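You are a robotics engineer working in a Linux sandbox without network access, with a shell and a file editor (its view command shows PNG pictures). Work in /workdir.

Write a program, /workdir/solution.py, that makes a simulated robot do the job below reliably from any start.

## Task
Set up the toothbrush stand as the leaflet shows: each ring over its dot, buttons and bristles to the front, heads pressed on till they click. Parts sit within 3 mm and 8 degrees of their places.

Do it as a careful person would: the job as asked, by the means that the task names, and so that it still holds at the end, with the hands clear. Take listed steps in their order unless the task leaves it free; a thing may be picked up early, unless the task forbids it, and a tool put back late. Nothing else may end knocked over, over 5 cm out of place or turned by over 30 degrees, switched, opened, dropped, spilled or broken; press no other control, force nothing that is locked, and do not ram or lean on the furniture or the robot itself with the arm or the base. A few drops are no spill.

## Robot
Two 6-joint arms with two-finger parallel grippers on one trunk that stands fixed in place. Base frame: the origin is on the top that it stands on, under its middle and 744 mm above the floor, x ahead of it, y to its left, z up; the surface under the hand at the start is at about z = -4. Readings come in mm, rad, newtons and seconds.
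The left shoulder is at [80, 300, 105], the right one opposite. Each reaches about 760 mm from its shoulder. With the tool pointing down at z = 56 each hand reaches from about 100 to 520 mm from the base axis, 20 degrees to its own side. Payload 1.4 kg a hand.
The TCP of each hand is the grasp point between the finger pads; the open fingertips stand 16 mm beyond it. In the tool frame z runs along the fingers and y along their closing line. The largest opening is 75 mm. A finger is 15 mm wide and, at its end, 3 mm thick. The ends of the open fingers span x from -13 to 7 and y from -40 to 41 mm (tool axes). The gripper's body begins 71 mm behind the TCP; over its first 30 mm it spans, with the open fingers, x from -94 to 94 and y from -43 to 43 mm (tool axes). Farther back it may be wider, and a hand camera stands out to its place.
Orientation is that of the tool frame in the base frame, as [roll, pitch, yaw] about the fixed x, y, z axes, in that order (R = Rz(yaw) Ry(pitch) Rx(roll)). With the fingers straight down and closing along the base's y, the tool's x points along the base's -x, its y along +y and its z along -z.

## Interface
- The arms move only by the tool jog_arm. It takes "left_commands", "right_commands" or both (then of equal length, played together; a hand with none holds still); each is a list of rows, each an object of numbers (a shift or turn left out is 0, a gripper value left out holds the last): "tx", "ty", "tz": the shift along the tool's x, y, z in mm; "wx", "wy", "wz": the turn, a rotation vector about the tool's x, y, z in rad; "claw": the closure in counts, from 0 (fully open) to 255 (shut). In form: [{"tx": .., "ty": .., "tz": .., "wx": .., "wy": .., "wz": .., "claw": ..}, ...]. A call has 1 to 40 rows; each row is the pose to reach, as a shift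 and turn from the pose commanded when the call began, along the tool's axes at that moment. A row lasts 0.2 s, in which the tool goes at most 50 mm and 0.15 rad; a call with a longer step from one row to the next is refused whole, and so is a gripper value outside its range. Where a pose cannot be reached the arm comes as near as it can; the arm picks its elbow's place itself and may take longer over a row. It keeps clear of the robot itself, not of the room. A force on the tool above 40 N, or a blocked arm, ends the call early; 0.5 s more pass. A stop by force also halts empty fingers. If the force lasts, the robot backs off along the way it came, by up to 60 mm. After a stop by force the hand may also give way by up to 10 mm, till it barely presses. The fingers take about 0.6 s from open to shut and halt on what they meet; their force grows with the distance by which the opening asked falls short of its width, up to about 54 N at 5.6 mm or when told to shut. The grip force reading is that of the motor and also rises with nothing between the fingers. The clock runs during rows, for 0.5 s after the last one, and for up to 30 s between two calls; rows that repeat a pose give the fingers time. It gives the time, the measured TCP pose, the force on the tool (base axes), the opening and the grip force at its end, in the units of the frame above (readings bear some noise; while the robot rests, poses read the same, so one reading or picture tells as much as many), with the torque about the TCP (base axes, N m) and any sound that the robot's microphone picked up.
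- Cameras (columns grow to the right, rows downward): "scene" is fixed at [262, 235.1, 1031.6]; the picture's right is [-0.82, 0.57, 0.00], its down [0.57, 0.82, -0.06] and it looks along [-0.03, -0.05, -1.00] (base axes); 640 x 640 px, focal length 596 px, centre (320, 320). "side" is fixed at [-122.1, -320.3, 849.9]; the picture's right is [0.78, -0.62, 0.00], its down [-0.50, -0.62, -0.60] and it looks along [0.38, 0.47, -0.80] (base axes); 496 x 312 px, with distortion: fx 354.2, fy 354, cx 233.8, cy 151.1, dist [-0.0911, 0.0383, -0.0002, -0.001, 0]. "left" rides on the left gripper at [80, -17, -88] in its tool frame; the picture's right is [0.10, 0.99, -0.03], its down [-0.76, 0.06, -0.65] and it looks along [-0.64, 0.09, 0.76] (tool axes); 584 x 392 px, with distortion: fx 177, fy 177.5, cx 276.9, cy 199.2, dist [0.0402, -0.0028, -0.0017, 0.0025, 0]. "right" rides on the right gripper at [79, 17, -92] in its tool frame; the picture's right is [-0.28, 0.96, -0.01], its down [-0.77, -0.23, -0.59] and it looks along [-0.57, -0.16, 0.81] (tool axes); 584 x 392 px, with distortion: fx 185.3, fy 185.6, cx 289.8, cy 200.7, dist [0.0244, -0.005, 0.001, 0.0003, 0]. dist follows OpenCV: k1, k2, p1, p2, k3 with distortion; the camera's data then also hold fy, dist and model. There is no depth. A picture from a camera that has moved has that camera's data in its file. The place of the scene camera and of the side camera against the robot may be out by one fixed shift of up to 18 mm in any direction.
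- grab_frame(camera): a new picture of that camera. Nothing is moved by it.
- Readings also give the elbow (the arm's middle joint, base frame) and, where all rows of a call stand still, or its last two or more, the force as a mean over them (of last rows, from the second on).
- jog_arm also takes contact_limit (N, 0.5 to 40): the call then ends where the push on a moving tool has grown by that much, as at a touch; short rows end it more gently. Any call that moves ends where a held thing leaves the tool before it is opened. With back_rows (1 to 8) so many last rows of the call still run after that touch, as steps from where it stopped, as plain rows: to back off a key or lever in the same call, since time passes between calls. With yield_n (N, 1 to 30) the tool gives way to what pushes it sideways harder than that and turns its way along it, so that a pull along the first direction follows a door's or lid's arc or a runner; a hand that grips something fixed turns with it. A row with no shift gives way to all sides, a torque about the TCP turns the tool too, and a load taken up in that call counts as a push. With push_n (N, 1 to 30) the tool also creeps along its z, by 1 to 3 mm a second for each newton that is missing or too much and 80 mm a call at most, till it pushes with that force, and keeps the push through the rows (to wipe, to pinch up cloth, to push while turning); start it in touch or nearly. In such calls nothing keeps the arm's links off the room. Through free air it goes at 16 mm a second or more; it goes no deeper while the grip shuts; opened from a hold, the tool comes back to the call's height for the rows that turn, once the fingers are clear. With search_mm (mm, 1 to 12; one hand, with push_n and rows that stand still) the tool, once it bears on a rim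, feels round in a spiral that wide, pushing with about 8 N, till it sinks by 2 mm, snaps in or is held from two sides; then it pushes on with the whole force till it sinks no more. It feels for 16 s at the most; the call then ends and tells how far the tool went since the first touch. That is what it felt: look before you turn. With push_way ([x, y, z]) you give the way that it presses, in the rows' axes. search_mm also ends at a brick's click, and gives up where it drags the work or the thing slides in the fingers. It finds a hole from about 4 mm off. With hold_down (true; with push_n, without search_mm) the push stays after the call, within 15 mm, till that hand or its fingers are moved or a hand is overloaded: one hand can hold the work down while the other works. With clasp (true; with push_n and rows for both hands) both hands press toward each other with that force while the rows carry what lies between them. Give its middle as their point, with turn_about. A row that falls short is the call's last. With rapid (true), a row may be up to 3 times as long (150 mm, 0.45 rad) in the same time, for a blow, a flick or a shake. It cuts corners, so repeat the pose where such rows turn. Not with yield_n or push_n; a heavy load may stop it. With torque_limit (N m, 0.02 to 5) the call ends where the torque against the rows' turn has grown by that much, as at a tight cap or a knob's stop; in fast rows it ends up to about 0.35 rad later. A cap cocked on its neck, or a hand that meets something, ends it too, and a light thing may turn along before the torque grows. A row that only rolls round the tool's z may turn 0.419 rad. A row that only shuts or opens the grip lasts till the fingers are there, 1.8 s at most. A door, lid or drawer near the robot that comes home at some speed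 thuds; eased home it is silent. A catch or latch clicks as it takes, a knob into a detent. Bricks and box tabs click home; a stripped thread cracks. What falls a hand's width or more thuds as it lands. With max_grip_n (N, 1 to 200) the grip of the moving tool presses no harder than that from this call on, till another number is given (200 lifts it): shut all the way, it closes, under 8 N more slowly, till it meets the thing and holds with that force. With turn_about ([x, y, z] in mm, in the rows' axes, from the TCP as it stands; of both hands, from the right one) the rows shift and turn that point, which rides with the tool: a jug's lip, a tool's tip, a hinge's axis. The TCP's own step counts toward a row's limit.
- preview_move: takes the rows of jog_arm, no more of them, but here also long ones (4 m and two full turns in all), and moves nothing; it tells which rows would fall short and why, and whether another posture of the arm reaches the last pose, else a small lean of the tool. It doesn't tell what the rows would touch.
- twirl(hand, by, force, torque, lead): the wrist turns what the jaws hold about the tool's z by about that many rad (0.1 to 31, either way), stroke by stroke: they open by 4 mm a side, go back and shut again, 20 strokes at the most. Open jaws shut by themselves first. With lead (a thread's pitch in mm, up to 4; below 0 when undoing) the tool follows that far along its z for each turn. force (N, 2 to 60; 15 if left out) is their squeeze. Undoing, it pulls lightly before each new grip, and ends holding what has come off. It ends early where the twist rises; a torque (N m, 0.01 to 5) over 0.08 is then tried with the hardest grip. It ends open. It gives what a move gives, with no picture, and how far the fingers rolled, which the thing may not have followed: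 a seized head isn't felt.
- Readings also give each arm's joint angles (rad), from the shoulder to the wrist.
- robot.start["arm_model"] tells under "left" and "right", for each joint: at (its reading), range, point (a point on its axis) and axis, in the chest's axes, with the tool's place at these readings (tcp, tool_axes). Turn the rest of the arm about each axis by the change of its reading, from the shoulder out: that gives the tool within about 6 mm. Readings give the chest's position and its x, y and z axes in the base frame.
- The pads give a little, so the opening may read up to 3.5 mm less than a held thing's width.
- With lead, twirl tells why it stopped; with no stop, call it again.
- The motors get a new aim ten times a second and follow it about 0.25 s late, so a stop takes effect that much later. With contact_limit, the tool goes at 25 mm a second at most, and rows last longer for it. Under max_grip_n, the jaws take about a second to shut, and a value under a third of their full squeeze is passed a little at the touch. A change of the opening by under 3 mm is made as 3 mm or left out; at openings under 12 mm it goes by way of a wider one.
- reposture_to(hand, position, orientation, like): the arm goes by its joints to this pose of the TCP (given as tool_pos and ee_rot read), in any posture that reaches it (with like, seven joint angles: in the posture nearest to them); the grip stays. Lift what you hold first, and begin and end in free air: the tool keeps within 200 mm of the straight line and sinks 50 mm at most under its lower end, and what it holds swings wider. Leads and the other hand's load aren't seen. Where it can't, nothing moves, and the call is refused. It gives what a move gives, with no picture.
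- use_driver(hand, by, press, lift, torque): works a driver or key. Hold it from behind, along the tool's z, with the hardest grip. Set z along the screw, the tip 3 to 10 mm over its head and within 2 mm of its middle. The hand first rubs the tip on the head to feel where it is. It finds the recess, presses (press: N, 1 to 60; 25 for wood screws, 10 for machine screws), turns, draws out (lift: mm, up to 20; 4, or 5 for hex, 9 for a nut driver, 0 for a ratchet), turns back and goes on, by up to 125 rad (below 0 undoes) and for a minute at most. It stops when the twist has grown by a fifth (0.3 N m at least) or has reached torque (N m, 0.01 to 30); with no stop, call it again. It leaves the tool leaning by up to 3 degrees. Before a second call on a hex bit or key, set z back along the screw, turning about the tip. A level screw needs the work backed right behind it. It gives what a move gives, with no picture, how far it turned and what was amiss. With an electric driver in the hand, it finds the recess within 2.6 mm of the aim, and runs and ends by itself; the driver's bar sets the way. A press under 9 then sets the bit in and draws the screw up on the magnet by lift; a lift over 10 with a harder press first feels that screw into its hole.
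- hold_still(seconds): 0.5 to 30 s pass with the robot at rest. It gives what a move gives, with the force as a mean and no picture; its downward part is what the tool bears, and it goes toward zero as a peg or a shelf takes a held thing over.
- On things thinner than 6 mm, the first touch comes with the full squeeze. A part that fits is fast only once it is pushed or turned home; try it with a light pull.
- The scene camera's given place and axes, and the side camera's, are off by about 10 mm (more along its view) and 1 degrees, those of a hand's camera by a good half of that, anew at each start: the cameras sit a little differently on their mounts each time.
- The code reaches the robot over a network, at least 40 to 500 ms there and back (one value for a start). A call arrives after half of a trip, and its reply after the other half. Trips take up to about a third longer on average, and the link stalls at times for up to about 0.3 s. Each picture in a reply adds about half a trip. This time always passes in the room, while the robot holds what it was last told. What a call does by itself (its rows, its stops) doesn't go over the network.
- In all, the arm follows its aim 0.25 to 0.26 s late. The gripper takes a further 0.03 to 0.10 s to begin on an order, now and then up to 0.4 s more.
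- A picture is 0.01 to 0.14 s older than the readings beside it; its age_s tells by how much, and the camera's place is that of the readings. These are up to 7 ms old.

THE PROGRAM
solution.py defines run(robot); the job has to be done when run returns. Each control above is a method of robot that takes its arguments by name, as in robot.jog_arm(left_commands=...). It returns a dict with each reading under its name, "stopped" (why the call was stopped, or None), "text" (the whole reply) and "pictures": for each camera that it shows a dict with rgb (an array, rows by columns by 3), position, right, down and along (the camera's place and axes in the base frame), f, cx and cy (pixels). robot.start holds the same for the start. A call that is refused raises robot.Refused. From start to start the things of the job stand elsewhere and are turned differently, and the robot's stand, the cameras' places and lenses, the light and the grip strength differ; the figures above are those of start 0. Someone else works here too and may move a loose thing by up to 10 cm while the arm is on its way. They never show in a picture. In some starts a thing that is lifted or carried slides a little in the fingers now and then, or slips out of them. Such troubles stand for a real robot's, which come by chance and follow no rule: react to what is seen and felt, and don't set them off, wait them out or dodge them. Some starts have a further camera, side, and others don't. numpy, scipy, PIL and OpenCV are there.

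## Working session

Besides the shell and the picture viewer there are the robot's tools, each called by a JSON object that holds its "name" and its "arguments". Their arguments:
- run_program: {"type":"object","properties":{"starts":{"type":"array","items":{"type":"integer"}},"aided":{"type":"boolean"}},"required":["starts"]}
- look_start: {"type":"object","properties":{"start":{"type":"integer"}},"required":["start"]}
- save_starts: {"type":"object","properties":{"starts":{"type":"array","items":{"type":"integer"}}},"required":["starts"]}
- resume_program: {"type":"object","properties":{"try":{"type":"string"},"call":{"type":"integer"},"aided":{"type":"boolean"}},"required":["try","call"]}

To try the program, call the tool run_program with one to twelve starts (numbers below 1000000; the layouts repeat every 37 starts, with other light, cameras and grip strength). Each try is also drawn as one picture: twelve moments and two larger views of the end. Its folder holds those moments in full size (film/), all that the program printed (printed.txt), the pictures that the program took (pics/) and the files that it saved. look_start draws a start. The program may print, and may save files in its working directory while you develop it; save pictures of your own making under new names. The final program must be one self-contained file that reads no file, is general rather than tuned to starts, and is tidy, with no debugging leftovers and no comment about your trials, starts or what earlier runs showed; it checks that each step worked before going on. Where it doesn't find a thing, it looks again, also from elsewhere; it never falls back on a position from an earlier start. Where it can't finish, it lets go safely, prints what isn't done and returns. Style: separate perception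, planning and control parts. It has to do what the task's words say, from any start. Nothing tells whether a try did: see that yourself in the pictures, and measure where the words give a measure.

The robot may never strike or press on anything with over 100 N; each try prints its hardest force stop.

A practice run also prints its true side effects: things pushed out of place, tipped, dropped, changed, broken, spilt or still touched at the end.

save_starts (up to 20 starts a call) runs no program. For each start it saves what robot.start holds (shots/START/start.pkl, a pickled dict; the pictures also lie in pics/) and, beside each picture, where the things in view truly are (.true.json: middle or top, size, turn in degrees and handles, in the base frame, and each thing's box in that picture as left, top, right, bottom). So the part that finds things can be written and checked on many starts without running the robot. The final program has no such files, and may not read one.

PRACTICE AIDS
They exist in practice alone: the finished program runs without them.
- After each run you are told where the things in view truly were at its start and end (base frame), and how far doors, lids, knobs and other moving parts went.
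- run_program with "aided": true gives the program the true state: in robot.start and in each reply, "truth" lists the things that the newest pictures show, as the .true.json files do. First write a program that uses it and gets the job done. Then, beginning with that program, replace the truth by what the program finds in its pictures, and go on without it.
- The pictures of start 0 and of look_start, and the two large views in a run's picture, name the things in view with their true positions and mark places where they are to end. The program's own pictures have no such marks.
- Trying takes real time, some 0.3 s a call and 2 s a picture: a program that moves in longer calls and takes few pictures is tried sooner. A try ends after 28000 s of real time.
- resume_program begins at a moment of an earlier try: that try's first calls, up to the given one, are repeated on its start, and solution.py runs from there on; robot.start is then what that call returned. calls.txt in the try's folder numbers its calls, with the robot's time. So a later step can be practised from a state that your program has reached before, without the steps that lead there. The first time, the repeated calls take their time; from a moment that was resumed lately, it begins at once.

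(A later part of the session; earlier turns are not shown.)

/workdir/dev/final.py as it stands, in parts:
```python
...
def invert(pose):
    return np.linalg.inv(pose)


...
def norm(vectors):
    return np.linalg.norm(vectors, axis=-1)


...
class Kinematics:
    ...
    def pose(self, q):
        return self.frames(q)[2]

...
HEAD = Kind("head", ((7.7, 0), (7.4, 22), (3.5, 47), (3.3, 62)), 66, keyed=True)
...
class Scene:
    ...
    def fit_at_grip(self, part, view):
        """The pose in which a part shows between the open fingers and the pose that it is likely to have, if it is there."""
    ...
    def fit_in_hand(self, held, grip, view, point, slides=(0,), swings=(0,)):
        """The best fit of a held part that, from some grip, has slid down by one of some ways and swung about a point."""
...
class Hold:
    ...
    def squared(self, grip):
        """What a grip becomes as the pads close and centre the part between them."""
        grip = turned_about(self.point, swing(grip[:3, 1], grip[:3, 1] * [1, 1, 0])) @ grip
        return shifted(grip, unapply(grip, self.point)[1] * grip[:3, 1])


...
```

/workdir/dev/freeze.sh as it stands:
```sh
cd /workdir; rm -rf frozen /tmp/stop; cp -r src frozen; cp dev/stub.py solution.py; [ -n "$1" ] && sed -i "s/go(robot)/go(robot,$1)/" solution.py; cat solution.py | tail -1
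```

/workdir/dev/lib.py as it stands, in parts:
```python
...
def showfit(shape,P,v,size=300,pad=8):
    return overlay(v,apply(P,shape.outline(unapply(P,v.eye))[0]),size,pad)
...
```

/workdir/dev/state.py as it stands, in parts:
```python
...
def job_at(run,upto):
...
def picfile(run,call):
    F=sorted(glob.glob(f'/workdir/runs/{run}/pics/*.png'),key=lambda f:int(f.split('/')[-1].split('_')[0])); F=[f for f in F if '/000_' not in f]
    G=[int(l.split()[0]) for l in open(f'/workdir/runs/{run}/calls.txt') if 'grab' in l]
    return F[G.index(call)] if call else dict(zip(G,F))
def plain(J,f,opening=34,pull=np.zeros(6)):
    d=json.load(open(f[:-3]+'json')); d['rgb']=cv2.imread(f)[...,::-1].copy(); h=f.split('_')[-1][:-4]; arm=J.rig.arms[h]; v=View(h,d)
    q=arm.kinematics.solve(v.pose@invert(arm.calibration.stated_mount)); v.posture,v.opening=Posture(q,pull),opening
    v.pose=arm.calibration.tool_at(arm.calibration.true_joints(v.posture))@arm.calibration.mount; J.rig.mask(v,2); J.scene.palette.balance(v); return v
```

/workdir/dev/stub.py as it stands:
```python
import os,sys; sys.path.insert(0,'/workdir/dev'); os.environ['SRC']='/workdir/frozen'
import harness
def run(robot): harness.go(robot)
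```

View /workdir/pics/a.png

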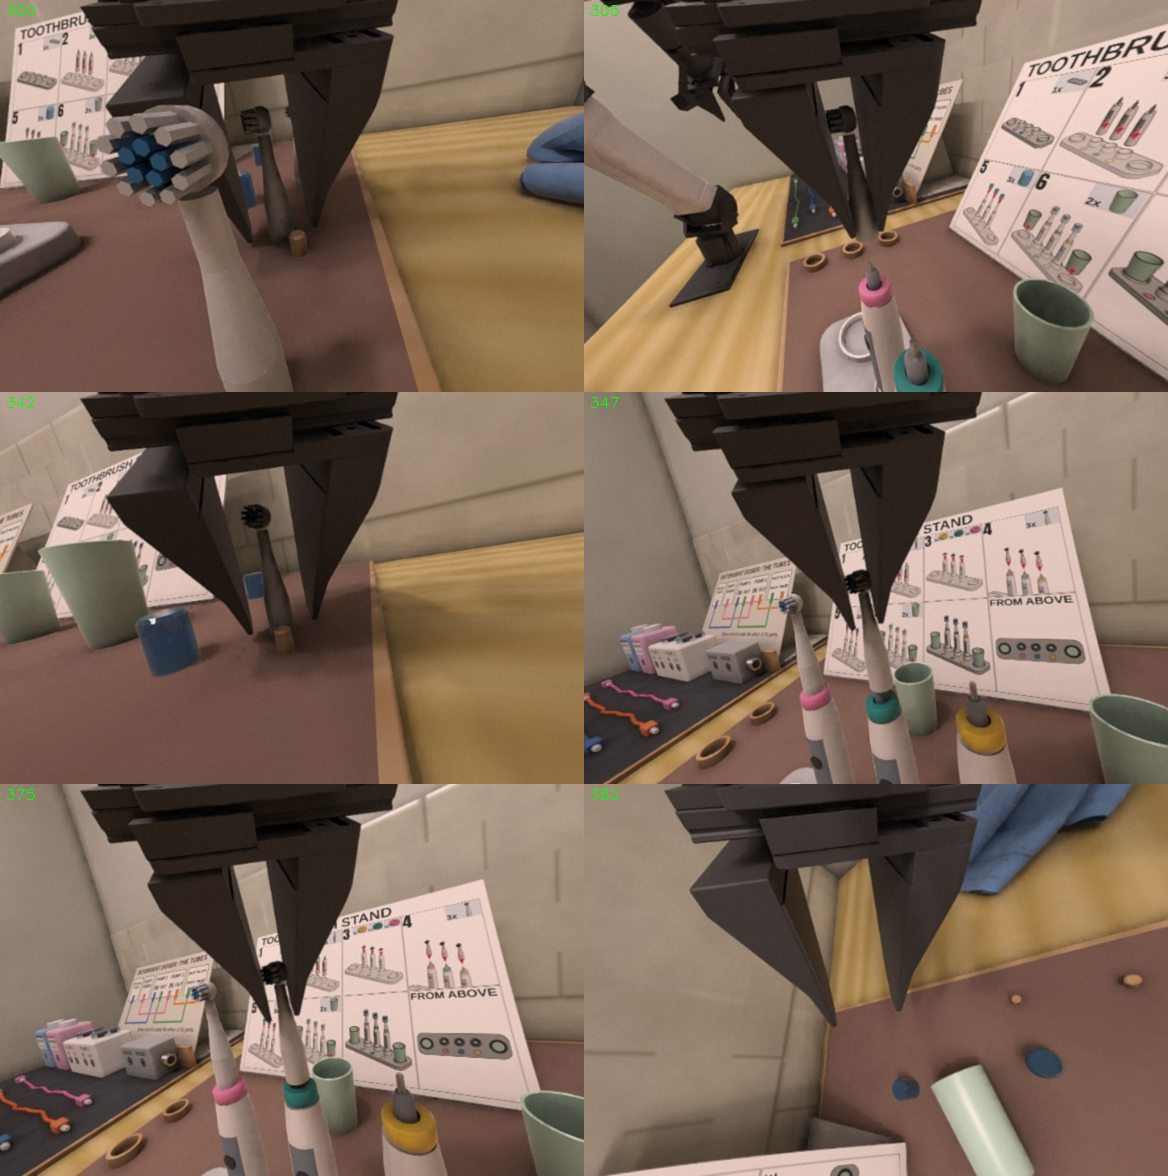

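```bash
cd /workdir && sh dev/freeze.sh 'limit=384' && grep -ah "gripped" runs/03[12]_*/log.txt | awk '{d=$3-$4; k=int($4/2)*2; n[k]++; if(!(k in lo)||d<lo[k])lo[k]=d; if(!(k in hi)||d>hi[k])hi[k]=d} END{for(k in n)print k,n[k],lo[k],hi[k]}' | sort -n
```

```text
def run(robot): harness.go(robot,limit=384)
12 4 -1.46 -1.46
14 79 -14.09 -1.09
18 25 -0.81 0.01
20 50 -0.95 0.06
22 63 -0.85 0.3
24 24 -3.8 -1.48
26 47 -4.05 -1.71
48 14 -2.46 -0.31
50 25 -2.24 0.06
52 4 -1.38 -0.78
```

{"name": "run_program", "arguments": {"starts": [80], "aided": true}}

```text
start 80: the program ran to its end; ended at 869 s after 385 calls; force stops 0; side effects: none; picture: runs/040_start80/film.png
truly, at the start (base frame, mm): toothbrush handle middle [249.0, 176.0, 75.0], turned -52.0 degrees; pink ring middle [247.0, 108.0, 8.0], turned 81.0 degrees; brush cover middle [415.0, -349.0, 16.0], turned -135.0 degrees; toothbrush handle middle [319.0, 180.0, 75.0], turned 67.0 degrees; teal ring middle [396.0, 110.0, 8.0], turned -56.0 degrees; brush cover middle [282.0, -490.0, 8.0], turned 31.0 degrees; toothbrush handle middle [389.0, 185.0, 75.0], turned 69.0 degrees; yellow ring middle [314.0, 86.0, 8.0], turned -63.0 degrees; brush cover middle [550.0, -313.0, 16.0], turned -3.0 degrees; mint rinsing cup middle [459.0, -66.0, 40.0], turned 167.0 degrees; mint rinsing cup middle [447.0, -249.0, 40.0], turned -21.0 degrees; brush head middle [298.0, -413.0, 38.0], turned -81.0 degrees; brush head middle [372.0, -394.0, 38.0], turned -146.0 degrees; brush head middle [448.0, -392.0, 38.0], turned -94.0 degrees; inlet block middle [459.0, 410.0, 43.0], turned -86.0 degrees; orange coupling middle [296.0, 362.0, 12.0], turned -96.0 degrees
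truly, at the end (base frame, mm): toothbrush handle middle [325.0, -167.0, 92.0], turned -86.0 degrees; pink ring middle [318.0, -63.0, 142.0], turned 55.0 degrees; brush cover middle [415.0, -349.0, 16.0], turned -135.0 degrees; toothbrush handle middle [322.0, -116.0, 92.0], turned -86.0 degrees; teal ring middle [323.0, -115.0, 141.0], turned -74.0 degrees; brush cover middle [282.0, -490.0, 8.0], turned 31.0 degrees; toothbrush handle middle [318.0, -63.0, 92.0], turned -84.0 degrees; yellow ring middle [325.0, -168.0, 142.0], turned -84.0 degrees; brush cover middle [550.0, -313.0, 16.0], turned -3.0 degrees; mint rinsing cup middle [459.0, -66.0, 40.0], turned 167.0 degrees; mint rinsing cup middle [447.0, -249.0, 40.0], turned -21.0 degrees; brush head middle [298.0, -413.0, 38.0], turned -81.0 degrees; brush head middle [317.0, -63.0, 180.0], turned -86.0 degrees; brush head middle [320.0, -116.0, 180.0], turned -86.0 degrees; blue pyjama shorts middle [384.0, -661.0, 28.0], its own corners (two of the hem, then the upper outer ends) [[377.0, -710.0, -4.0], [494.0, -696.0, -4.0], [501.0, -586.0, -1.0], [350.0, -571.0, -2.0]], the middle of its top edge [459.0, -635.0, -4.0], 19% lying open; blue coupling middle [246.0, 418.0, 12.0], turned -96.0 degrees
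calls 385 cpu 124 real 1371 mem 333
```

```bash
cd /workdir && cp dev/solution_039.py solution.py; awk '$1>286' runs/040_start80/log.txt | grep -av "press\|^    " | cut -c1-150; diff <(cut -d' ' -f1,4 runs/040_start80/calls.txt) <(head -385 runs/039_start80/calls.txt | cut -d' ' -f1,4) | head -5;  grep -ah "gripped" runs/0[234]*/log.txt | awk '$4<16 && $4>12 {printf "%.0f\n", $3-$4}' | sort -n | uniq -c
```

```text
287    lower 6.38 [-0.09  1.18 -2.61] [2.  0.6 1.4]
288    lower -0.50 [0.29 0.28 0.67] [1.2 0.4 1.8]
289 down pink ring [317 -62 143] y-26 t0 s0.88 {d[-1.5 -0.5  1.4] t1}
296 examine pink ring [317 -62 143] y-26 t0 s0.88 {d[-1.5  0.5  1.4] t0}
296    found pink ring [317 -62 143] y-26 t0 s0.89 {d[-0.6  0.8  1.2] t0}
296 verify pink ring (left) [-0.43 -0.97  0.14] 0.00
300 examine white head [ 373 -395   40] y122 t0 s0.83 {d[ 1.  -1.3  1.6] dy-2 t0}
300    found white head [ 374 -396   40] y123 t0 s0.86 {d[ 2.  -1.5  1.8] dy-1 t0}
300 plan white head (left) right 1.86 True
303 watch
310 at grip white head [ 374 -395   40] y123 t0 s0.83 {d[ 1.7 -1.5  1.7] dy-1 t0} 0.65 [ 0.1 -0.1  0.8]
310    seen 0.92 1.00 [ 1.23  1.29 -0.48]
311 gripped 12.50 14.11 [-0.7  0.2  0.4]
312 lifted None white head [ 374 -396   65] y124 t0 s0.83 {d[ 0.  -1.6  1.7] dy-0 t1} 12.50
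315 in hand white head [317 -62 215] y-176 t1 s0.47 {d[-0.3  0.5  0.8] dy0 t1} 0.85 0.85 0.31 False False
315 hover white head [316 -64 215] y-176 t0 s0.83 {d[-0.7 -0.8  1.5] dy0 t1} 12.50
315    target 0.91 0.32 [-0.38 -0.26  0.35] -0.44
316    lower 19.00 [ 0.41  0.23 -0.72] [1.4 0.  1. ]
320    lower 13.50 [ 0.22 -0.34 -1.46] [ 0.3  0.8 -0.5]
321    lower 9.00 [ 0.51 -0.29 -1.38] [0.8 0.9 0.9]
322    lower 4.25 [ 0.32  1.27 -0.56] [1.7 0.8 1.5]
323    lower -0.50 [1.44 0.63 0.5 ] [1.5 1.1 1.4]
324 down white head [318 -63 191] y-176 t0 s0.83 {d[-0.   0.3  0.9] dy0 t0}
331 HEARD snap None
342 examine white head [317 -62 182] y-176 t0 s0.83 {d[-0.2 -0.5  1.8] dy-0 t0}
342    found white head [318 -63 180] y-176 t0 s0.73 {d[ 0.9 -1.   0.4] dy0 t0}
342 verify white head (left) [-0.62 -0.01 -1.38] 0.01
346 examine white head [ 450 -392   39] y176 t0 s0.84 {d[ 1.6 -0.1  1.2] dy0 t0}
346    found white head [ 451 -393   40] y176 t0 s0.67 {d[ 2.6 -0.5  1.5] dy0 t0}
346 plan white head (middle) right 2.29 True
349 watch
353 at grip white head [ 450 -392   39] y176 t0 s0.84 {d[ 2.3 -0.4  1.4] dy0 t0} 0.73 [-0.3 -0.3  0.7]
353    seen 0.95 1.00 [ 0.29  1.71 -0.77]
354 gripped 12.70 14.11 [ 0.1 -0.7  1.4]
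355 lifted None white head [ 450 -393   62] y176 t0 s0.84 {d[ 0.5 -0.   1.9] dy0 t1} 12.70
358 in hand white head [ 322 -115  215] y-176 t1 s0.54 {d[0.5 0.6 1.4] dy0 t1} 0.87 0.87 0.40 False False
358 hover white head [ 321 -116  216] y-176 t0 s0.84 {d[-0.1  0.   2.1] dy0 t1} 12.70
358    target 0.85 0.50 [-0.51  0.18  0.19] -0.10
359    lower 19.00 [ 0.81  0.34 -0.12] [ 1.9 -0.3  1. ]
360    lower 13.50 [-0.13  0.15 -0.84] [ 1.5 -0.4  0.4]
361    lower 9.00 [ 1.11 -0.32 -0.94] [1.4 0.8 1.1]
362    lower 4.25 [-1.2  -0.08 -0.46] [ 1.2 -0.6  0.3]
363    lower -0.50 [-0.22 -0.16  0.59] [-0.1  0.9  0.6]
364 down white head [ 320 -115  191] y-176 t0 s0.84 {d[ 0.2 -0.3  1. ] dy-0 t1}
371 HEARD snap None
382 examine white head [ 321 -116  182] y-176 t0 s0.84 {d[1.4 0.4 1.8] dy-0 t0}
382    found white head [ 320 -115  181] y-176 t0 s0.76 {d[0.5 0.8 1.5] dy-0 t0}
382 verify white head (middle) [ 0.16 -0.27 -0.29] -0.04
77c77
< 77 grab_frame
---
> 77 jog_arm
79c79
      1 -14
    113 -2
    132 -1
```

```bash
cd /workdir && cat > solution.py <<'E'
import numpy as np
def run(robot):
    s=robot.start
    print({k:s[k] for k in s if k.startswith('right_') and 'joint' not in k and 'elbow' not in k}, s.get('stopped'))
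    r=robot.grab_frame(camera='right')
    print(r.get('right_gripper_width'),[(t['centre'],t['tilt'],t['yaw']) for t in r['truth'] if t['name'].endswith('head')])
    r=robot.hold_still(seconds=1); print(r['right_gripper_width'])
E
```

```text
(no output)
```

{"name": "resume_program", "arguments": {"try": "039_start80", "call": 343, "aided": true}}

```text
start 80: the program ran to its end; ended at 783 s after 2 calls; force stops 0; side effects: teeth head is still touched; picture: runs/041_start80/film.png
truly, at the start (base frame, mm): toothbrush handle middle [249.0, 176.0, 75.0], turned -52.0 degrees; pink ring middle [247.0, 108.0, 8.0], turned 81.0 degrees; brush cover middle [415.0, -349.0, 16.0], turned -135.0 degrees; toothbrush handle middle [319.0, 180.0, 75.0], turned 67.0 degrees; teal ring middle [396.0, 110.0, 8.0], turned -56.0 degrees; brush cover middle [282.0, -490.0, 8.0], turned 31.0 degrees; toothbrush handle middle [389.0, 185.0, 75.0], turned 69.0 degrees; yellow ring middle [314.0, 86.0, 8.0], turned -63.0 degrees; brush cover middle [550.0, -313.0, 16.0], turned -3.0 degrees; mint rinsing cup middle [459.0, -66.0, 40.0], turned 167.0 degrees; mint rinsing cup middle [447.0, -249.0, 40.0], turned -21.0 degrees; brush head middle [298.0, -413.0, 38.0], turned -81.0 degrees; brush head middle [372.0, -394.0, 38.0], turned -146.0 degrees; brush head middle [448.0, -392.0, 38.0], turned -94.0 degrees; inlet block middle [459.0, 410.0, 43.0], turned -86.0 degrees; orange coupling middle [296.0, 362.0, 12.0], turned -96.0 degrees
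truly, at the end (base frame, mm): toothbrush handle middle [325.0, -167.0, 92.0], turned -87.0 degrees; pink ring middle [318.0, -63.0, 141.0], turned 57.0 degrees; brush cover middle [415.0, -349.0, 16.0], turned -135.0 degrees; toothbrush handle middle [322.0, -115.0, 92.0], turned -84.0 degrees; teal ring middle [323.0, -115.0, 142.0], turned -68.0 degrees; brush cover middle [282.0, -490.0, 8.0], turned 31.0 degrees; toothbrush handle middle [318.0, -63.0, 92.0], turned -84.0 degrees; yellow ring middle [326.0, -167.0, 142.0], turned -96.0 degrees; brush cover middle [550.0, -313.0, 16.0], turned -3.0 degrees; mint rinsing cup middle [459.0, -66.0, 40.0], turned 167.0 degrees; mint rinsing cup middle [447.0, -249.0, 40.0], turned -21.0 degrees; brush head middle [298.0, -413.0, 38.0], turned -81.0 degrees; brush head middle [317.0, -63.0, 180.0], turned -87.0 degrees; brush head middle [449.0, -392.0, 38.0], turned -94.0 degrees; blue pyjama shorts middle [384.0, -661.0, 28.0], its own corners (two of the hem, then the upper outer ends) [[377.0, -710.0, -4.0], [494.0, -696.0, -4.0], [501.0, -586.0, -1.0], [350.0, -571.0, -2.0]], the middle of its top edge [459.0, -635.0, -4.0], 19% lying open; toothbrush work board middle [469.0, -105.0, 6.0], turned -86.0 degrees
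{'right_tool_pos': [445.8, -397.1, 24.5], 'right_ee_rot': [3.138, 0.639, -2.592], 'right_wrist_force': [-0.8, 0.4, 0.2], 'right_mean force': [-0.21, -0.22, 0.71], 'right_ft_torque': [0.03, 0.02, 0.02], 'right_gripper_width': 12.7, 'right_gripper_force': 59.5} None
None [([298.0, -413.0, 38.0], 0, -81.0), ([317.0, -63.0, 180.0], 0, -87.0), ([449.0, -392.0, 38.0], 0, -94.0)]
12.7
```

{"name": "resume_program", "arguments": {"try": "039_start80", "call": 346, "aided": true}}

```text
start 80: the program ran to its end; ended at 793 s after 2 calls; force stops 0; side effects: teeth head is still touched; picture: runs/042_start80/film.png
truly, at the start (base frame, mm): toothbrush handle middle [249.0, 176.0, 75.0], turned -52.0 degrees; pink ring middle [247.0, 108.0, 8.0], turned 81.0 degrees; brush cover middle [415.0, -349.0, 16.0], turned -135.0 degrees; toothbrush handle middle [319.0, 180.0, 75.0], turned 67.0 degrees; teal ring middle [396.0, 110.0, 8.0], turned -56.0 degrees; brush cover middle [282.0, -490.0, 8.0], turned 31.0 degrees; toothbrush handle middle [389.0, 185.0, 75.0], turned 69.0 degrees; yellow ring middle [314.0, 86.0, 8.0], turned -63.0 degrees; brush cover middle [550.0, -313.0, 16.0], turned -3.0 degrees; mint rinsing cup middle [459.0, -66.0, 40.0], turned 167.0 degrees; mint rinsing cup middle [447.0, -249.0, 40.0], turned -21.0 degrees; brush head middle [298.0, -413.0, 38.0], turned -81.0 degrees; brush head middle [372.0, -394.0, 38.0], turned -146.0 degrees; brush head middle [448.0, -392.0, 38.0], turned -94.0 degrees; inlet block middle [459.0, 410.0, 43.0], turned -86.0 degrees; orange coupling middle [296.0, 362.0, 12.0], turned -96.0 degrees
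truly, at the end (base frame, mm): toothbrush handle middle [325.0, -167.0, 92.0], turned -87.0 degrees; pink ring middle [318.0, -63.0, 141.0], turned 57.0 degrees; brush cover middle [415.0, -349.0, 16.0], turned -135.0 degrees; toothbrush handle middle [322.0, -115.0, 92.0], turned -84.0 degrees; teal ring middle [323.0, -115.0, 142.0], turned -68.0 degrees; brush cover middle [282.0, -490.0, 8.0], turned 31.0 degrees; toothbrush handle middle [318.0, -63.0, 92.0], turned -84.0 degrees; yellow ring middle [326.0, -167.0, 142.0], turned -96.0 degrees; brush cover middle [550.0, -313.0, 16.0], turned -3.0 degrees; mint rinsing cup middle [459.0, -66.0, 40.0], turned 167.0 degrees; mint rinsing cup middle [447.0, -249.0, 40.0], turned -21.0 degrees; brush head middle [298.0, -413.0, 38.0], turned -81.0 degrees; brush head middle [317.0, -63.0, 180.0], turned -87.0 degrees; brush head middle [318.0, -118.0, 216.0], turned -85.0 degrees; toothbrush stand middle [311.0, -116.0, 22.0], turned -86.0 degrees; toothbrush work board middle [469.0, -105.0, 6.0], turned -86.0 degrees
{'right_tool_pos': [313.9, -118.8, 205.5], 'right_ee_rot': [3.115, 0.646, -2.449], 'right_wrist_force': [0.5, 1.1, 0.6], 'right_mean force': [1.0, 0.38, 0.98], 'right_ft_torque': [-0.01, 0.03, 0.02], 'right_gripper_width': 12.7, 'right_gripper_force': 59.5} None
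None [([298.0, -413.0, 38.0], 0, -81.0), ([317.0, -63.0, 180.0], 0, -87.0), ([318.0, -118.0, 216.0], 0, -85.0)]
12.7
```

```bash
cd /workdir && cp dev/solution_039.py solution.py; grep -ah HEARD runs/0[234]*/log.txt | cut -d' ' -f3- | sed 's/stopped in row.*//; s/row [0-9].*//' | sort | uniq -c | sort -rn | head; grep -a "in hand" runs/0[234]*/log.txt | grep -a "True" | sed 's/runs.//; s/.log.txt//' | cut -c1-150 | head -40; echo; grep -a "hover white head" runs/0[234]*/log.txt | sed 's/runs.//; s/.log.txt//' | awk '{s=$0; sub(/.*{d\[ */,"",s); sub(/\].*/,"",s); split(s,a," "); if(a[3]>5||a[3]<-4) print}' | cut -c1-140; grep -ah "in hand white head" runs/03*/log.txt | awk '{print $(NF-4)}' | sort -n | awk '{a[NR]=$1} END{print NR,a[1],a[2],a[3],a[4],a[5],a[int(NR/10)],a[int(NR/2)]}'
```

```text
    159 snap None
     36 None INJECTED drop
     27 None 
     19 thud 
      8 None INJECTED topple
      2 thud None
026_start2:586 in hand mint cup [323 188  74] y-55 t1 s0.00 {d[-0.1  1.6  1.6] t1} 0.94 False True
026_start56:669 in hand mint cup [264 -66  75] y37 t1 s0.81 {d[-1.1  0.5  2.7] t1} 0.90 False True
026_start7:437 in hand blue cover [249  90 262] y13 t8 s0.88 {d[-1.4  1.7  1.5] t11} 1.00 False True
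027_start11:132 in hand white handle [262  85 121] y-180 t0 s0.46 {d[-1.   1.6 -8.5] dy-1 t1} 0.89 False True
027_start14:185 in hand white handle [253 161 113] y-161 t1 s0.67 {d[ 1.  -0.6 12.8] dy-0 t2} 0.92 True True
027_start14:187 in hand white handle [254 169 127] y-176 t4 s0.65 {d[0.6 2.9 6.4] dy-4 t2} 0.87 False True
027_start4:644 in hand blue cover [273  51 251] y-107 t1 s0.77 {d[-0.3 -0.9  0.9] t0} 0.95 False True
027_start7:1108 in hand blue cover [250  92 256] y65 t6 s0.83 {d[ 0.1 -0.6  3.5] t180} 0.96 False True
027_start7:1254 in hand blue cover [249  93 257] y103 t7 s0.00 {d[-1.1  0.9  2.6] t179} 1.00 False True
027_start8:100 in hand white handle [320 135  79] y-54 t26 s0.77 {d[0.3 8.1 3.1] dy-111 t24} 0.77 True True
027_start8:319 in hand white handle [274 -87 113] y-128 t1 s0.74 {d[  0.4   0.4 -12.3] dy-43 t1} 0.90 False True
027_start8:1236 in hand mint cup [ 242 -262   81] y83 t8 s0.96 {d[-1.5  4.5  1. ] t4} 1.00 False True
028_start15:139 in hand white handle [ 301 -106  134] y-169 t6 s0.54 {d[-3.3 -1.4 -3.8] dy4 t9} 0.97 True True
028_start18:412 in hand pink ring [324 169 187] y-100 t0 s0.91 {d[-1.8  0.9  2. ] t0} 0.97 False True
028_start18:770 in hand mint cup [323 235  77] y-9 t1 s0.72 {d[-0.2 -0.1  2. ] t2} 0.94 False True
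028_start18:938 in hand mint cup [292   5  76] y21 t14 s0.97 {d[8.2 4.3 0.2] t1} 1.00 False True
028_start18:949 in hand mint cup [284   3  75] y21 t7 s0.87 {d[ 6.1  3.4 -0.7] t15} 0.94 False True
028_start18:961 in hand mint cup [288   6  73] y21 t3 s0.96 {d[6.5 4.7 0. ] t9} 1.00 False True
028_start18:975 in hand mint cup [282   3  75] y21 t7 s0.80 {d[ 4.4  2.2 -0.9] t13} 0.95 False True
028_start18:986 in hand mint cup [287   4  74] y21 t3 s0.94 {d[ 6.6  4.4 -0.6] t9} 0.98 False True
028_start18:995 in hand mint cup [281   3  77] y21 t11 s0.88 {d[2.1 2.6 1. ] t12} 0.97 False True
028_start18:999 in hand mint cup [168 595  42] y128 t4 s0.94 {d[-0.4  3.8  0.2] t1} 1.00 False True
028_start19:704 in hand mint cup [303 175  77] y-46 t0 s0.65 {d[-0.7  1.5  1.7] t0} 1.00 False True
030_start54:327 in hand white head [257 257 229] y-172 t3 s0.00 {d[-0.5  0.7  1. ] dy0 t0} 1.00 False True
030_start54:448 in hand white head [268 203 221] y-171 t8 s0.60 {d[ 0.3  0.6 -5.9] dy0 t1} 0.94 False True
030_start54:457 in hand white head [262 204 232] y-174 t7 s0.00 {d[-3.   2.3  1.5] dy-2 t6} 1.00 False True
030_start54:461 in hand white head [223 -31  68] y151 t4 s0.00 {d[ 0.1 -1.4  2. ] dy-1 t1} 1.00 False True
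030_start63:423 in hand white head [250 116 212] y179 t7 s0.00 {d[-0.6 -5.6  0.3] dy1 t1} 1.00 False True
030_start63:434 in hand white head [257 131 227] y177 t28 s0.00 {d[2.6 9.5 4.2] dy-1 t7} 1.00 False True
030_start63:439 in hand white head [ 332 -150   53] y174 t21 s0.00 {d[ 0.4  0.7 -0.1] dy-2 t21} 1.00 False True
031_start39:548 in hand blue cover [305  12 243] y57 t7 s0.66 {d[ 0.9  0.2 -0.4] t1} 0.71 0.89 0.57 False True
031_start40:529 in hand blue cover [340 156 257] y57 t3 s0.96 {d[-1.1  1.7  2. ] t1} 0.48 0.91 0.59 False True
031_start44:329 in hand white head [241 147 209] y-175 t1 s0.82 {d[-0.7  3.3 -2. ] dy1 t4} 0.58 0.85 0.38 True True
031_start63:553 in hand blue cover [251 226 251] y21 t1 s0.90 {d[-3.4  1.4  2.6] t1} 0.68 0.90 0.52 False True
031_start63:669 in hand mint cup [245 293  75] y29 t0 s0.89 {d[0.7 1.1 0.8] t0} 0.78 0.89 0.68 False True
032_start46:551 in hand mint cup [261 -18  80] y15 t14 s0.71 {d[ 2.1 -7.2 -1.8] t4} 0.48 0.74 0.66 False True
032_start52:97 in hand white handle [ 307 -166  122] y-175 t6 s0.27 {d[ 8.8 -9.3  1.1] dy6 t6} 0.49 0.54 0.82 True True
032_start55:702 in hand blue cover [320 113 239] y-1 t12 s0.86 {d[ 3.9 -0.7 -1.9] t1} 0.71 0.89 0.59 False True
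038_start45:304 in hand white handle [ 267 -143  112] y173 t1 s0.60 {d[ 0.4  5.1 -2.4] dy2 t2} 0.62 0.85 0.75 False True

024_start0:371 hover white head [288 100 234] y173 t1 s0.59 {d[ 1.9  5.8 28.6] dy-2 t13} 12.60
024_start0:728 hover white head [ 228 -145   59] y-172 t2 s0.88 {d[-3.1 -0.2 16. ] dy4 t5} 11.90
72 dy-1 dy-1 dy-1 dy-2 dy-2 dy0 0.79
```

```bash
cd /workdir/dev && cat > u21.py <<'E'
from state import *
J=job_at('040_start80',354); S=J.scene; R='039_start80'; P=picfile(R,0); po=J.porter
h=min((p for p in S.parts if p.kind is HEAD),key=lambda p:norm(p.middle-[448,-392,38])); print(h.middle, po.hold.width, po.hold.opening)
v=plain(J,P[342],po.hold.opening); seen,likely=S.fit_at_grip(h,v); grip=po.hold.squared(invert(seen)@v.tool)
ims=[]
for n in (347,351,363,375):
    v=plain(J,P[n],12.7); t=time.time()
    still=S.fit_in_hand(h,grip,v,po.hold.point)
    o=[]
    for sl in (np.arange(-8,17,4),np.arange(-8,49,4)):
        best=S.fit_in_hand(h,grip,v,po.hold.point,sl,po.SWINGS); o+=['| %.2f %.2f c%.2f'%(best.proof,best.seen,best.contrast),(best.pose-still.pose)[:3,3],best.pose[:3,2]]
    print(n,'%.2f %.2f c%.2f'%(still.proof,still.seen,still.contrast),*o,time.time()-t)
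    ims.append(showfit(best.shape,best.pose,v,300))
cv2.imwrite('/workdir/pics/a.png',np.hstack(ims)[...,::-1])
E
python u21.py
```

```text
calls 354 cpu 113 real 113 mem 311
[ 450.31 -392.42   39.42] 14.11345813594422 33.0
347 0.41 0.48 c0.14 | 0.56 0.59 c0.26 [-0.84 -0.81 -9.26] [0.04 0.02 1.  ] | 0.90 0.72 c0.59 [ -0.66  -2.64 -35.72] [0.02 0.01 1.  ] 5.2320966720581055
351 0.44 0.49 c0.16 | 0.60 0.62 c0.25 [ -1.07  -1.07 -12.01] [-0.    0.01  1.  ] | 0.87 0.67 c0.57 [  0.68  -1.27 -35.25] [-0.04 -0.03  1.  ] 4.884228944778442
363 0.45 0.48 c0.14 | 0.62 0.65 c0.20 [ -2.05  -1.14 -15.44] [0.01 0.01 1.  ] | 0.88 0.65 c0.60 [ -1.02  -2.36 -35.24] [-0.   -0.01  1.  ] 4.791386127471924
375 0.41 0.48 c0.06 | 0.60 0.58 c0.25 [  0.06   0.21 -10.15] [-0.05 -0.02  1.  ] | 0.88 0.64 c0.56 [  0.03  -1.67 -35.96] [-0.02 -0.01  1.  ] 4.88048791885376
```

```bash
cd /workdir && wc -l src/*.py && cat src/32_grips.py
```

```text
   213 src/00_base.py
   155 src/05_things.py
    87 src/10_robot_shape.py
   278 src/20_camera.py
    86 src/21_colour.py
    93 src/22_edges.py
   472 src/24_find.py
   219 src/26_scene.py
   210 src/30_plan.py
   278 src/32_grips.py
   263 src/50_arm.py
   240 src/60_scout.py
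   218 src/65_porter.py
   173 src/70_job.py
  2985 total


# ======================================================================================
# Planning: grips, and the places of the parts
# ======================================================================================

@dataclass(frozen=True)
class Handling:
    """How a kind of part is handled.

    Each hold is a height on the part's axis, and how far beyond the TCP that point lies. The part is lifted
    straight off the floor, and sinks by the plunge into its seat, which it enters a little toward the front.
    Once it is lower than the catch, it may be let go.
    """
    holds: tuple
    squeeze: float
    lean: float
    lift: float
    plunge: float
    catch: float
    entry: float = 0.0
    lying_holds: tuple = ()


HANDLINGS = {HANDLE: Handling(((76, 6), (55, 8)), squeeze=35, lean=0.4, lift=30, plunge=22, catch=15,
                              lying_holds=((65, 14), (32, 13), (90, 13))),
             RING: Handling(((4.5, 13.5),), squeeze=22, lean=0.3, lift=15, plunge=29, catch=7),
             HEAD: Handling(((11, 10.5), (20, 10.5), (14, 14)), squeeze=200, lean=0.3, lift=25, plunge=20, catch=6,
                            lying_holds=((36, 13), (50, 13))),
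             COVER: Handling(((19, 9), (14, 12), (15, 14.5)), squeeze=10, lean=0.4, lift=15, plunge=25, catch=12,
                             entry=1.4),
             CUP: Handling(((64, 0), (42, 8), (20, 10)), squeeze=15, lean=0.3, lift=15, plunge=8, catch=2)}
PLAYS = (14, 8)
LEANS, BEARINGS = np.radians(np.arange(-180, 180, 6)), np.radians(np.arange(0, 360, 7.5))
SPUN = np.add.outer(*[np.arange(len(BEARINGS))] * 2) % len(BEARINGS)
HOVER, SLIDE, SNAP_TRAVEL, HARDEST_PUSH = 15.0, 30.0, 9.0, 39.0


class Hold:
    """One way to hold a part: its width there, the opening to approach it with, and all grips.

    The grips are tool poses in the part's frame, by lean and bearing; the fingers close across its axis.
    """

    def __init__(self, part, height, depth, play):
        scale, (radii, heights) = part.shape.scale, np.transpose(part.kind.profile)
        self.widths_above = 2 * scale * np.interp(height + np.arange(70) / scale, heights, radii)
        self.point, self.width = height * scale * UP, self.widths_above[0]
        passage = self.width + 2 if part.kind is HEAD and part.lying else 2 * max(part.kind.radius * scale, 9.5)
        self.opening = passage + play
        rotations = rot_z(BEARINGS) @ rot_y(np.pi - LEANS)[:, None]
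        self.grips = make_pose(rotations, self.point - depth * rotations[..., 2])
        x, _, z = np.moveaxis(apply_all(invert(self.grips[:, 0]), part.shape.rims().reshape(-1, 3)), 2, 0)
        self.fits_hand = ~((z < -60) & ((x < 12) | (x > 55))).any(1, keepdims=True)

    def slides(self, shrinkage):
        """The ways by which the part may have slid down between the pads, if their gap has shrunk by so much."""
        return np.argmax(self.width - self.widths_above >= shrinkage - 0.3) + np.arange(-8, 17, 4)

    def squared(self, grip):
        """What a grip becomes as the pads close and centre the part between them."""
        grip = turned_about(self.point, swing(grip[:3, 1], grip[:3, 1] * [1, 1, 0])) @ grip
        return shifted(grip, unapply(grip, self.point)[1] * grip[:3, 1])


@dataclass
class Transfer:
    """A plan to move a part: the hand, the tool's pose in the part's frame, and the pose that the part is left in."""
    cost: float
    hand: str
    hold: Hold
    grip: np.ndarray
    goal: np.ndarray
    to_seat: bool


class GripPlanner:
    """Plans how a part, held in one way, gets to its seat: at once, or by way of a rest on the floor.

    The shunned tool poses are those in which something went wrong before.
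    """

    def __init__(self, part, seat, hold, reaches, shunned):
        self.part, self.seat, self.hold, self.reaches, self.shunned = part, seat, hold, reaches, shunned

    def grip_costs(self, hand, pose, rise, accepts=None):
        """How awkward each grip is with the part in a pose, and lifted from there; infinite where it cannot be done.

        Where there are few others, grips close to the robot's body count too, if the robot accepts them.
        """
        reach, tools = self.reaches[hand], pose @ self.hold.grips
        joints, lifted = (reach.calibration.joints_for(shifted(tools, height * UP)) for height in (0, rise))
        slack, slant = reach.calibration.slack(np.array([joints, lifted])).min(0), abs(tools[..., 2, 1])
        able = (slack > 0.05) & (tools[..., 2, 2] < 0.3) & (slant < 0.45) & self.hold.fits_hand
        able &= reach.travel(joints, lifted) < 40 + 4 * rise
        joints, lifted = joints[able], lifted[able]
        margins, heights, gaps = reach.room(joints)
        if pose is self.part.pose and not reach.terrain.scene.site.under_stand(pose[:3, 3]):
            margins = np.minimum(margins, 2 * replace(reach, opening=self.hold.width).room(joints)[0])
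        costs = (np.where((margins > 0) & (heights > -0.8) & (gaps > -28), 12 / np.maximum(margins, 1) ** 1.5, np.inf)
                 + 0.4 * np.maximum(1.5 - heights, 0) + 0.07 * np.maximum(12 - gaps, 0) + 0.04 / slack[able]
                 + 3 * slant[able] + 0.4 * joints[:, 4] ** 4)
        if self.part.kind is HEAD and pose is self.seat:
            costs += reach.strain(joints, HARDEST_PUSH - 6)
        tight = np.flatnonzero(np.isfinite(costs) & (gaps < 3))
        asked = 60 if accepts and np.isfinite(costs).sum() - len(tight) < 40 else 0
        for rank, k in enumerate(tight[np.argsort(costs[tight])]):
            if rank >= asked or not accepts(hand, [lifted[k], joints[k]]):
                costs[k] = np.inf
        out = np.full(able.shape, np.inf)
        out[able] = costs + (norm(pose[:2, 3] - reach.kinematics.base[:2]) / 530) ** 6
        for tool in self.shunned:
            out += 2.5 * np.exp(-(((tools - tool)[..., :3, :] / [0.6, 0.6, 0.6, 60]) ** 2).sum((-1, -2)))
        return out

    def station(self, pose, rise, accepts=None):
        """Grip costs by hand, lean and bearing."""
        return np.array([self.grip_costs(hand, pose, rise, accepts) for hand in HANDS])

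    @staticmethod
    def link(first, second):
        """The costs of going between two stations, by hand, lean, bearing and spin about the part's axis."""
        return first[..., None] + second[..., SPUN]

    def best(self, costs, pose, to_seat):
        hand, lean, bearing, spin = np.unravel_index(costs.argmin(), costs.shape)
        return Transfer(costs.min(), HANDS[hand], self.hold, self.hold.grips[lean, bearing],
                        pose @ make_pose(rot_z(BEARINGS[spin])), to_seat)

    def plans(self, rises, accepts, hindered):
        """Plans with ever more rests on the way. Of each, only the first transfer is given.

        A part that hinders another is only moved to a rest, well away from that.
        """
        part, spins = self.part, abs(wrap(BEARINGS))
        facing = {HANDLE: 1.8 + 0.8 * spins, HEAD: np.inf}.get(part.kind, 0.0)
        facing = np.where(spins > 0.01, facing, 0)
        start = self.station(part.pose, rises[0], accepts)
        if not np.isfinite(start).any():
            return
        end = self.station(self.seat, rises[1]) + 0.8 * abs(LEANS - HANDLINGS[part.kind].lean)[:, None]
        if not (hindered or part.kind is HEAD and part.lying):
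            yield self.best(self.link(start, end) + facing, self.seat, True)
        spots, uprights = free_spots(part, list(self.reaches.values()), hindered), []
        for turns in ([np.eye(3)], [lying_turn(part.kind, direction) for direction in around(6)]):
            plans = []
            for turn, spot in itertools.product(turns, spots):
                pose = resting_pose(part, turn, spot)
                if not self.reaches["left"].terrain.bears(replace(part, pose=pose)):
                    continue
                rest = self.station(pose, HOVER)
                onward = 3 + self.link(end, rest).min((0, 1, 2))
                onward = (onward[SPUN] + facing).min(1) + (np.inf if part.kind is HEAD and len(turns) > 1 else 0)
                for other, cost in uprights:
                    onward = np.minimum(onward, 3 + self.link(rest, other).min() + cost)
                if len(turns) == 1:
                    uprights.append((rest, onward.min()))
                plans.append(self.best(self.link(start, rest) + onward, pose, False))
            yield from sorted(plans, key=lambda plan: plan.cost)[:1]


def free_spots(part, reaches, hindered=None):
    """A few spots of open floor for a part, which lie well for some arms, and away from a part that it hinders."""
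    terrain = reaches[0].terrain
    site, size, half_length = terrain.scene.site, part.kind.radius + 8, part.shape.middle[2]
    spots = level_grid((140, -620), (470, 620), 15, 0).reshape(-1, 3)
    spots[:, 2], inside = site.floor(spots), site.inside_board(spots)
    spots = spots[(abs(inside) > size) & (inside > -130)]
    if hindered:
        spots = spots[norm(spots - hindered.middle) > 150]
    rings = [terrain.room(spots[:, None] + circle(radius, 3, around(24)))[0] >= 16
             for radius in np.r_[0, size / 2, np.arange(size, half_length + 90, 15)]]
    openness = np.logical_and.accumulate(rings).sum(0) - 2 * (abs(site.inside_board(spots)) < half_length + 5)
    ways = np.array([norm((spots - reach.kinematics.base)[:, :2]) for reach in reaches])
    costs = np.where(openness >= 3, abs(ways - 310).min(0) / 30 + ways.max(0) / 150 - openness, np.inf)
    chosen = []
    while len(chosen) < 5 and np.isfinite(costs).any():
        chosen.append(spots[costs.argmin()])
        costs[norm(spots - chosen[-1]) < 90] = np.inf
    return chosen


def free_stance(part, grip, reach):
    """A pose in which a held part can be stood on open floor, if there is one."""
    poses = np.array([make_pose(rot_z(BEARINGS), spot) for spot in free_spots(part, [reach])]).reshape(-1, 4, 4)
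    if not len(poses):
        return None
    low, high = (reach.calibration.joints_for(shifted(poses @ grip, height * UP)) for height in (0, HOVER + SLIDE))
    ease = np.where(reach.clearance(low) > 2, reach.calibration.slack(np.array([low, high])).min(0), -1)
    return poses[np.minimum(ease, 0.4).argmax()] if ease.max() > 0.05 else None


def lift_for(part, site):
    handling = HANDLINGS[part.kind]
    return handling.plunge + HOVER if site.under_stand(part.middle) else handling.lift


def plan_transfer(part, seat, reaches, accepts, shunned, hindered=None):
    """The best next move of a part toward its seat, if any. Other holds and less play are tried only at need."""
    handling, best = HANDLINGS[part.kind], None
    rises = lift_for(part, reaches["left"].terrain.scene.site), handling.plunge + HOVER
    holds = handling.holds + handling.lying_holds * int(part.lying)
    for rank, (play, (height, depth)) in enumerate(itertools.product(PLAYS, holds)):
        hold = Hold(part, height, depth, play)
        opened = {hand: replace(reach, opening=hold.opening) for hand, reach in reaches.items()}
        for plan in GripPlanner(part, seat, hold, opened, shunned).plans(rises, accepts, hindered):
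            plan.cost += rank
            best = plan if plan.cost < (best.cost if best else np.inf) else best
            if plan.cost < 7:
                break
        if best and best.cost < 12:
            break
    return best


def standoff(reach, tool):
    """A posture from which the open hand can slide to a tool pose along a straight line."""
    back = unit(tool[:3, 2] * [-1, -1, 0] + 0.01 * tool[:3, 0])
    outward = unit((tool[:3, 3] - reach.kinematics.base) * [1, 1, 0])
    best_cost, best = np.inf, None
    for direction in (-tool[:3, 2], UP, back + UP, back, UP + 0.5 * outward, UP + [0.6, 0, 0], 0.3 * UP + back,
                      UP - back, 0.3 * UP - back):
        distances = np.arange(0, 121, 6.0)
        joints = reach.calibration.joints_for(shifted(tool, distances[:, None] * unit(direction)))
        joints = joints[np.logical_and.accumulate(reach.calibration.slack(joints) > 0.005)]
        margins, heights, gaps = reach.room(joints)
        for k in range(4, len(joints)):
            cost = (distances[k] / 60 + 16 / max(min(margins[k], heights[k], 16), 0.1) + 0.1 * max(-gaps[k], 0)
                    + 20 * (margins[:k] < min(margins[0], 4)).any() + max(min(gaps[0], 0) - gaps[:k + 1].min(), 0))
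            if cost < best_cost - 0.1:
                best_cost, best = cost, joints[k]
    if best is None:
        raise Trouble("there is no room to draw the hand back")
    return best


@dataclass(eq=False)
class Place:
    """Where a part belongs on the stand, and the places below it that must be filled first."""
    kind: Kind
    colour: str
    side: str
    spot: np.ndarray
    below: tuple = ()
    done: bool = False
    tries: int = 0

    def __str__(self):
        return f"{self.colour} {self.kind.name} ({self.side})"

    def takes(self, part):
        return (part.kind, part.colour) == (self.kind, self.colour)

    def occupant(self, scene):
        """The part that was last known to be in this place or right over it."""
        seat = scene.site.spot(self.spot)
        return next((part for part in scene.parts if self.takes(part) and not part.lying
                     and norm(unapply(seat, part.pose[:3, 3]) / [12, 12, 50]) < 1), None)


STEPS = (HANDLE, RING, HEAD, COVER, CUP)


def leaflet_places(site, parts):
    """All places in the leaflet's order. Within a step, the one farthest from the loose parts comes first."""
    places = [Place(CUP, "mint", side, spot) for side, spot in zip(HANDS, CUP_SEATS)]
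    for side, socket, dot in zip(("left", "middle", "right"), SOCKETS, site.dot_colours):
        column = ()
        for kind, colour, spot in ((HANDLE, "white", (0, 0, 0)), (RING, dot, (0, 0, 125)), (HEAD, "white", (0, 0, 134)),
                                   (COVER, "blue", (0.8, 0, 182))):
            column += (Place(kind, colour, side, socket + spot, column),)
        places += column

    def rank(place):
        way = sum(norm(part.middle - site.spot(place.spot)[:3, 3]) for part in parts if part.kind is place.kind)
        return STEPS.index(place.kind), -way

    return sorted(places, key=rank)
```

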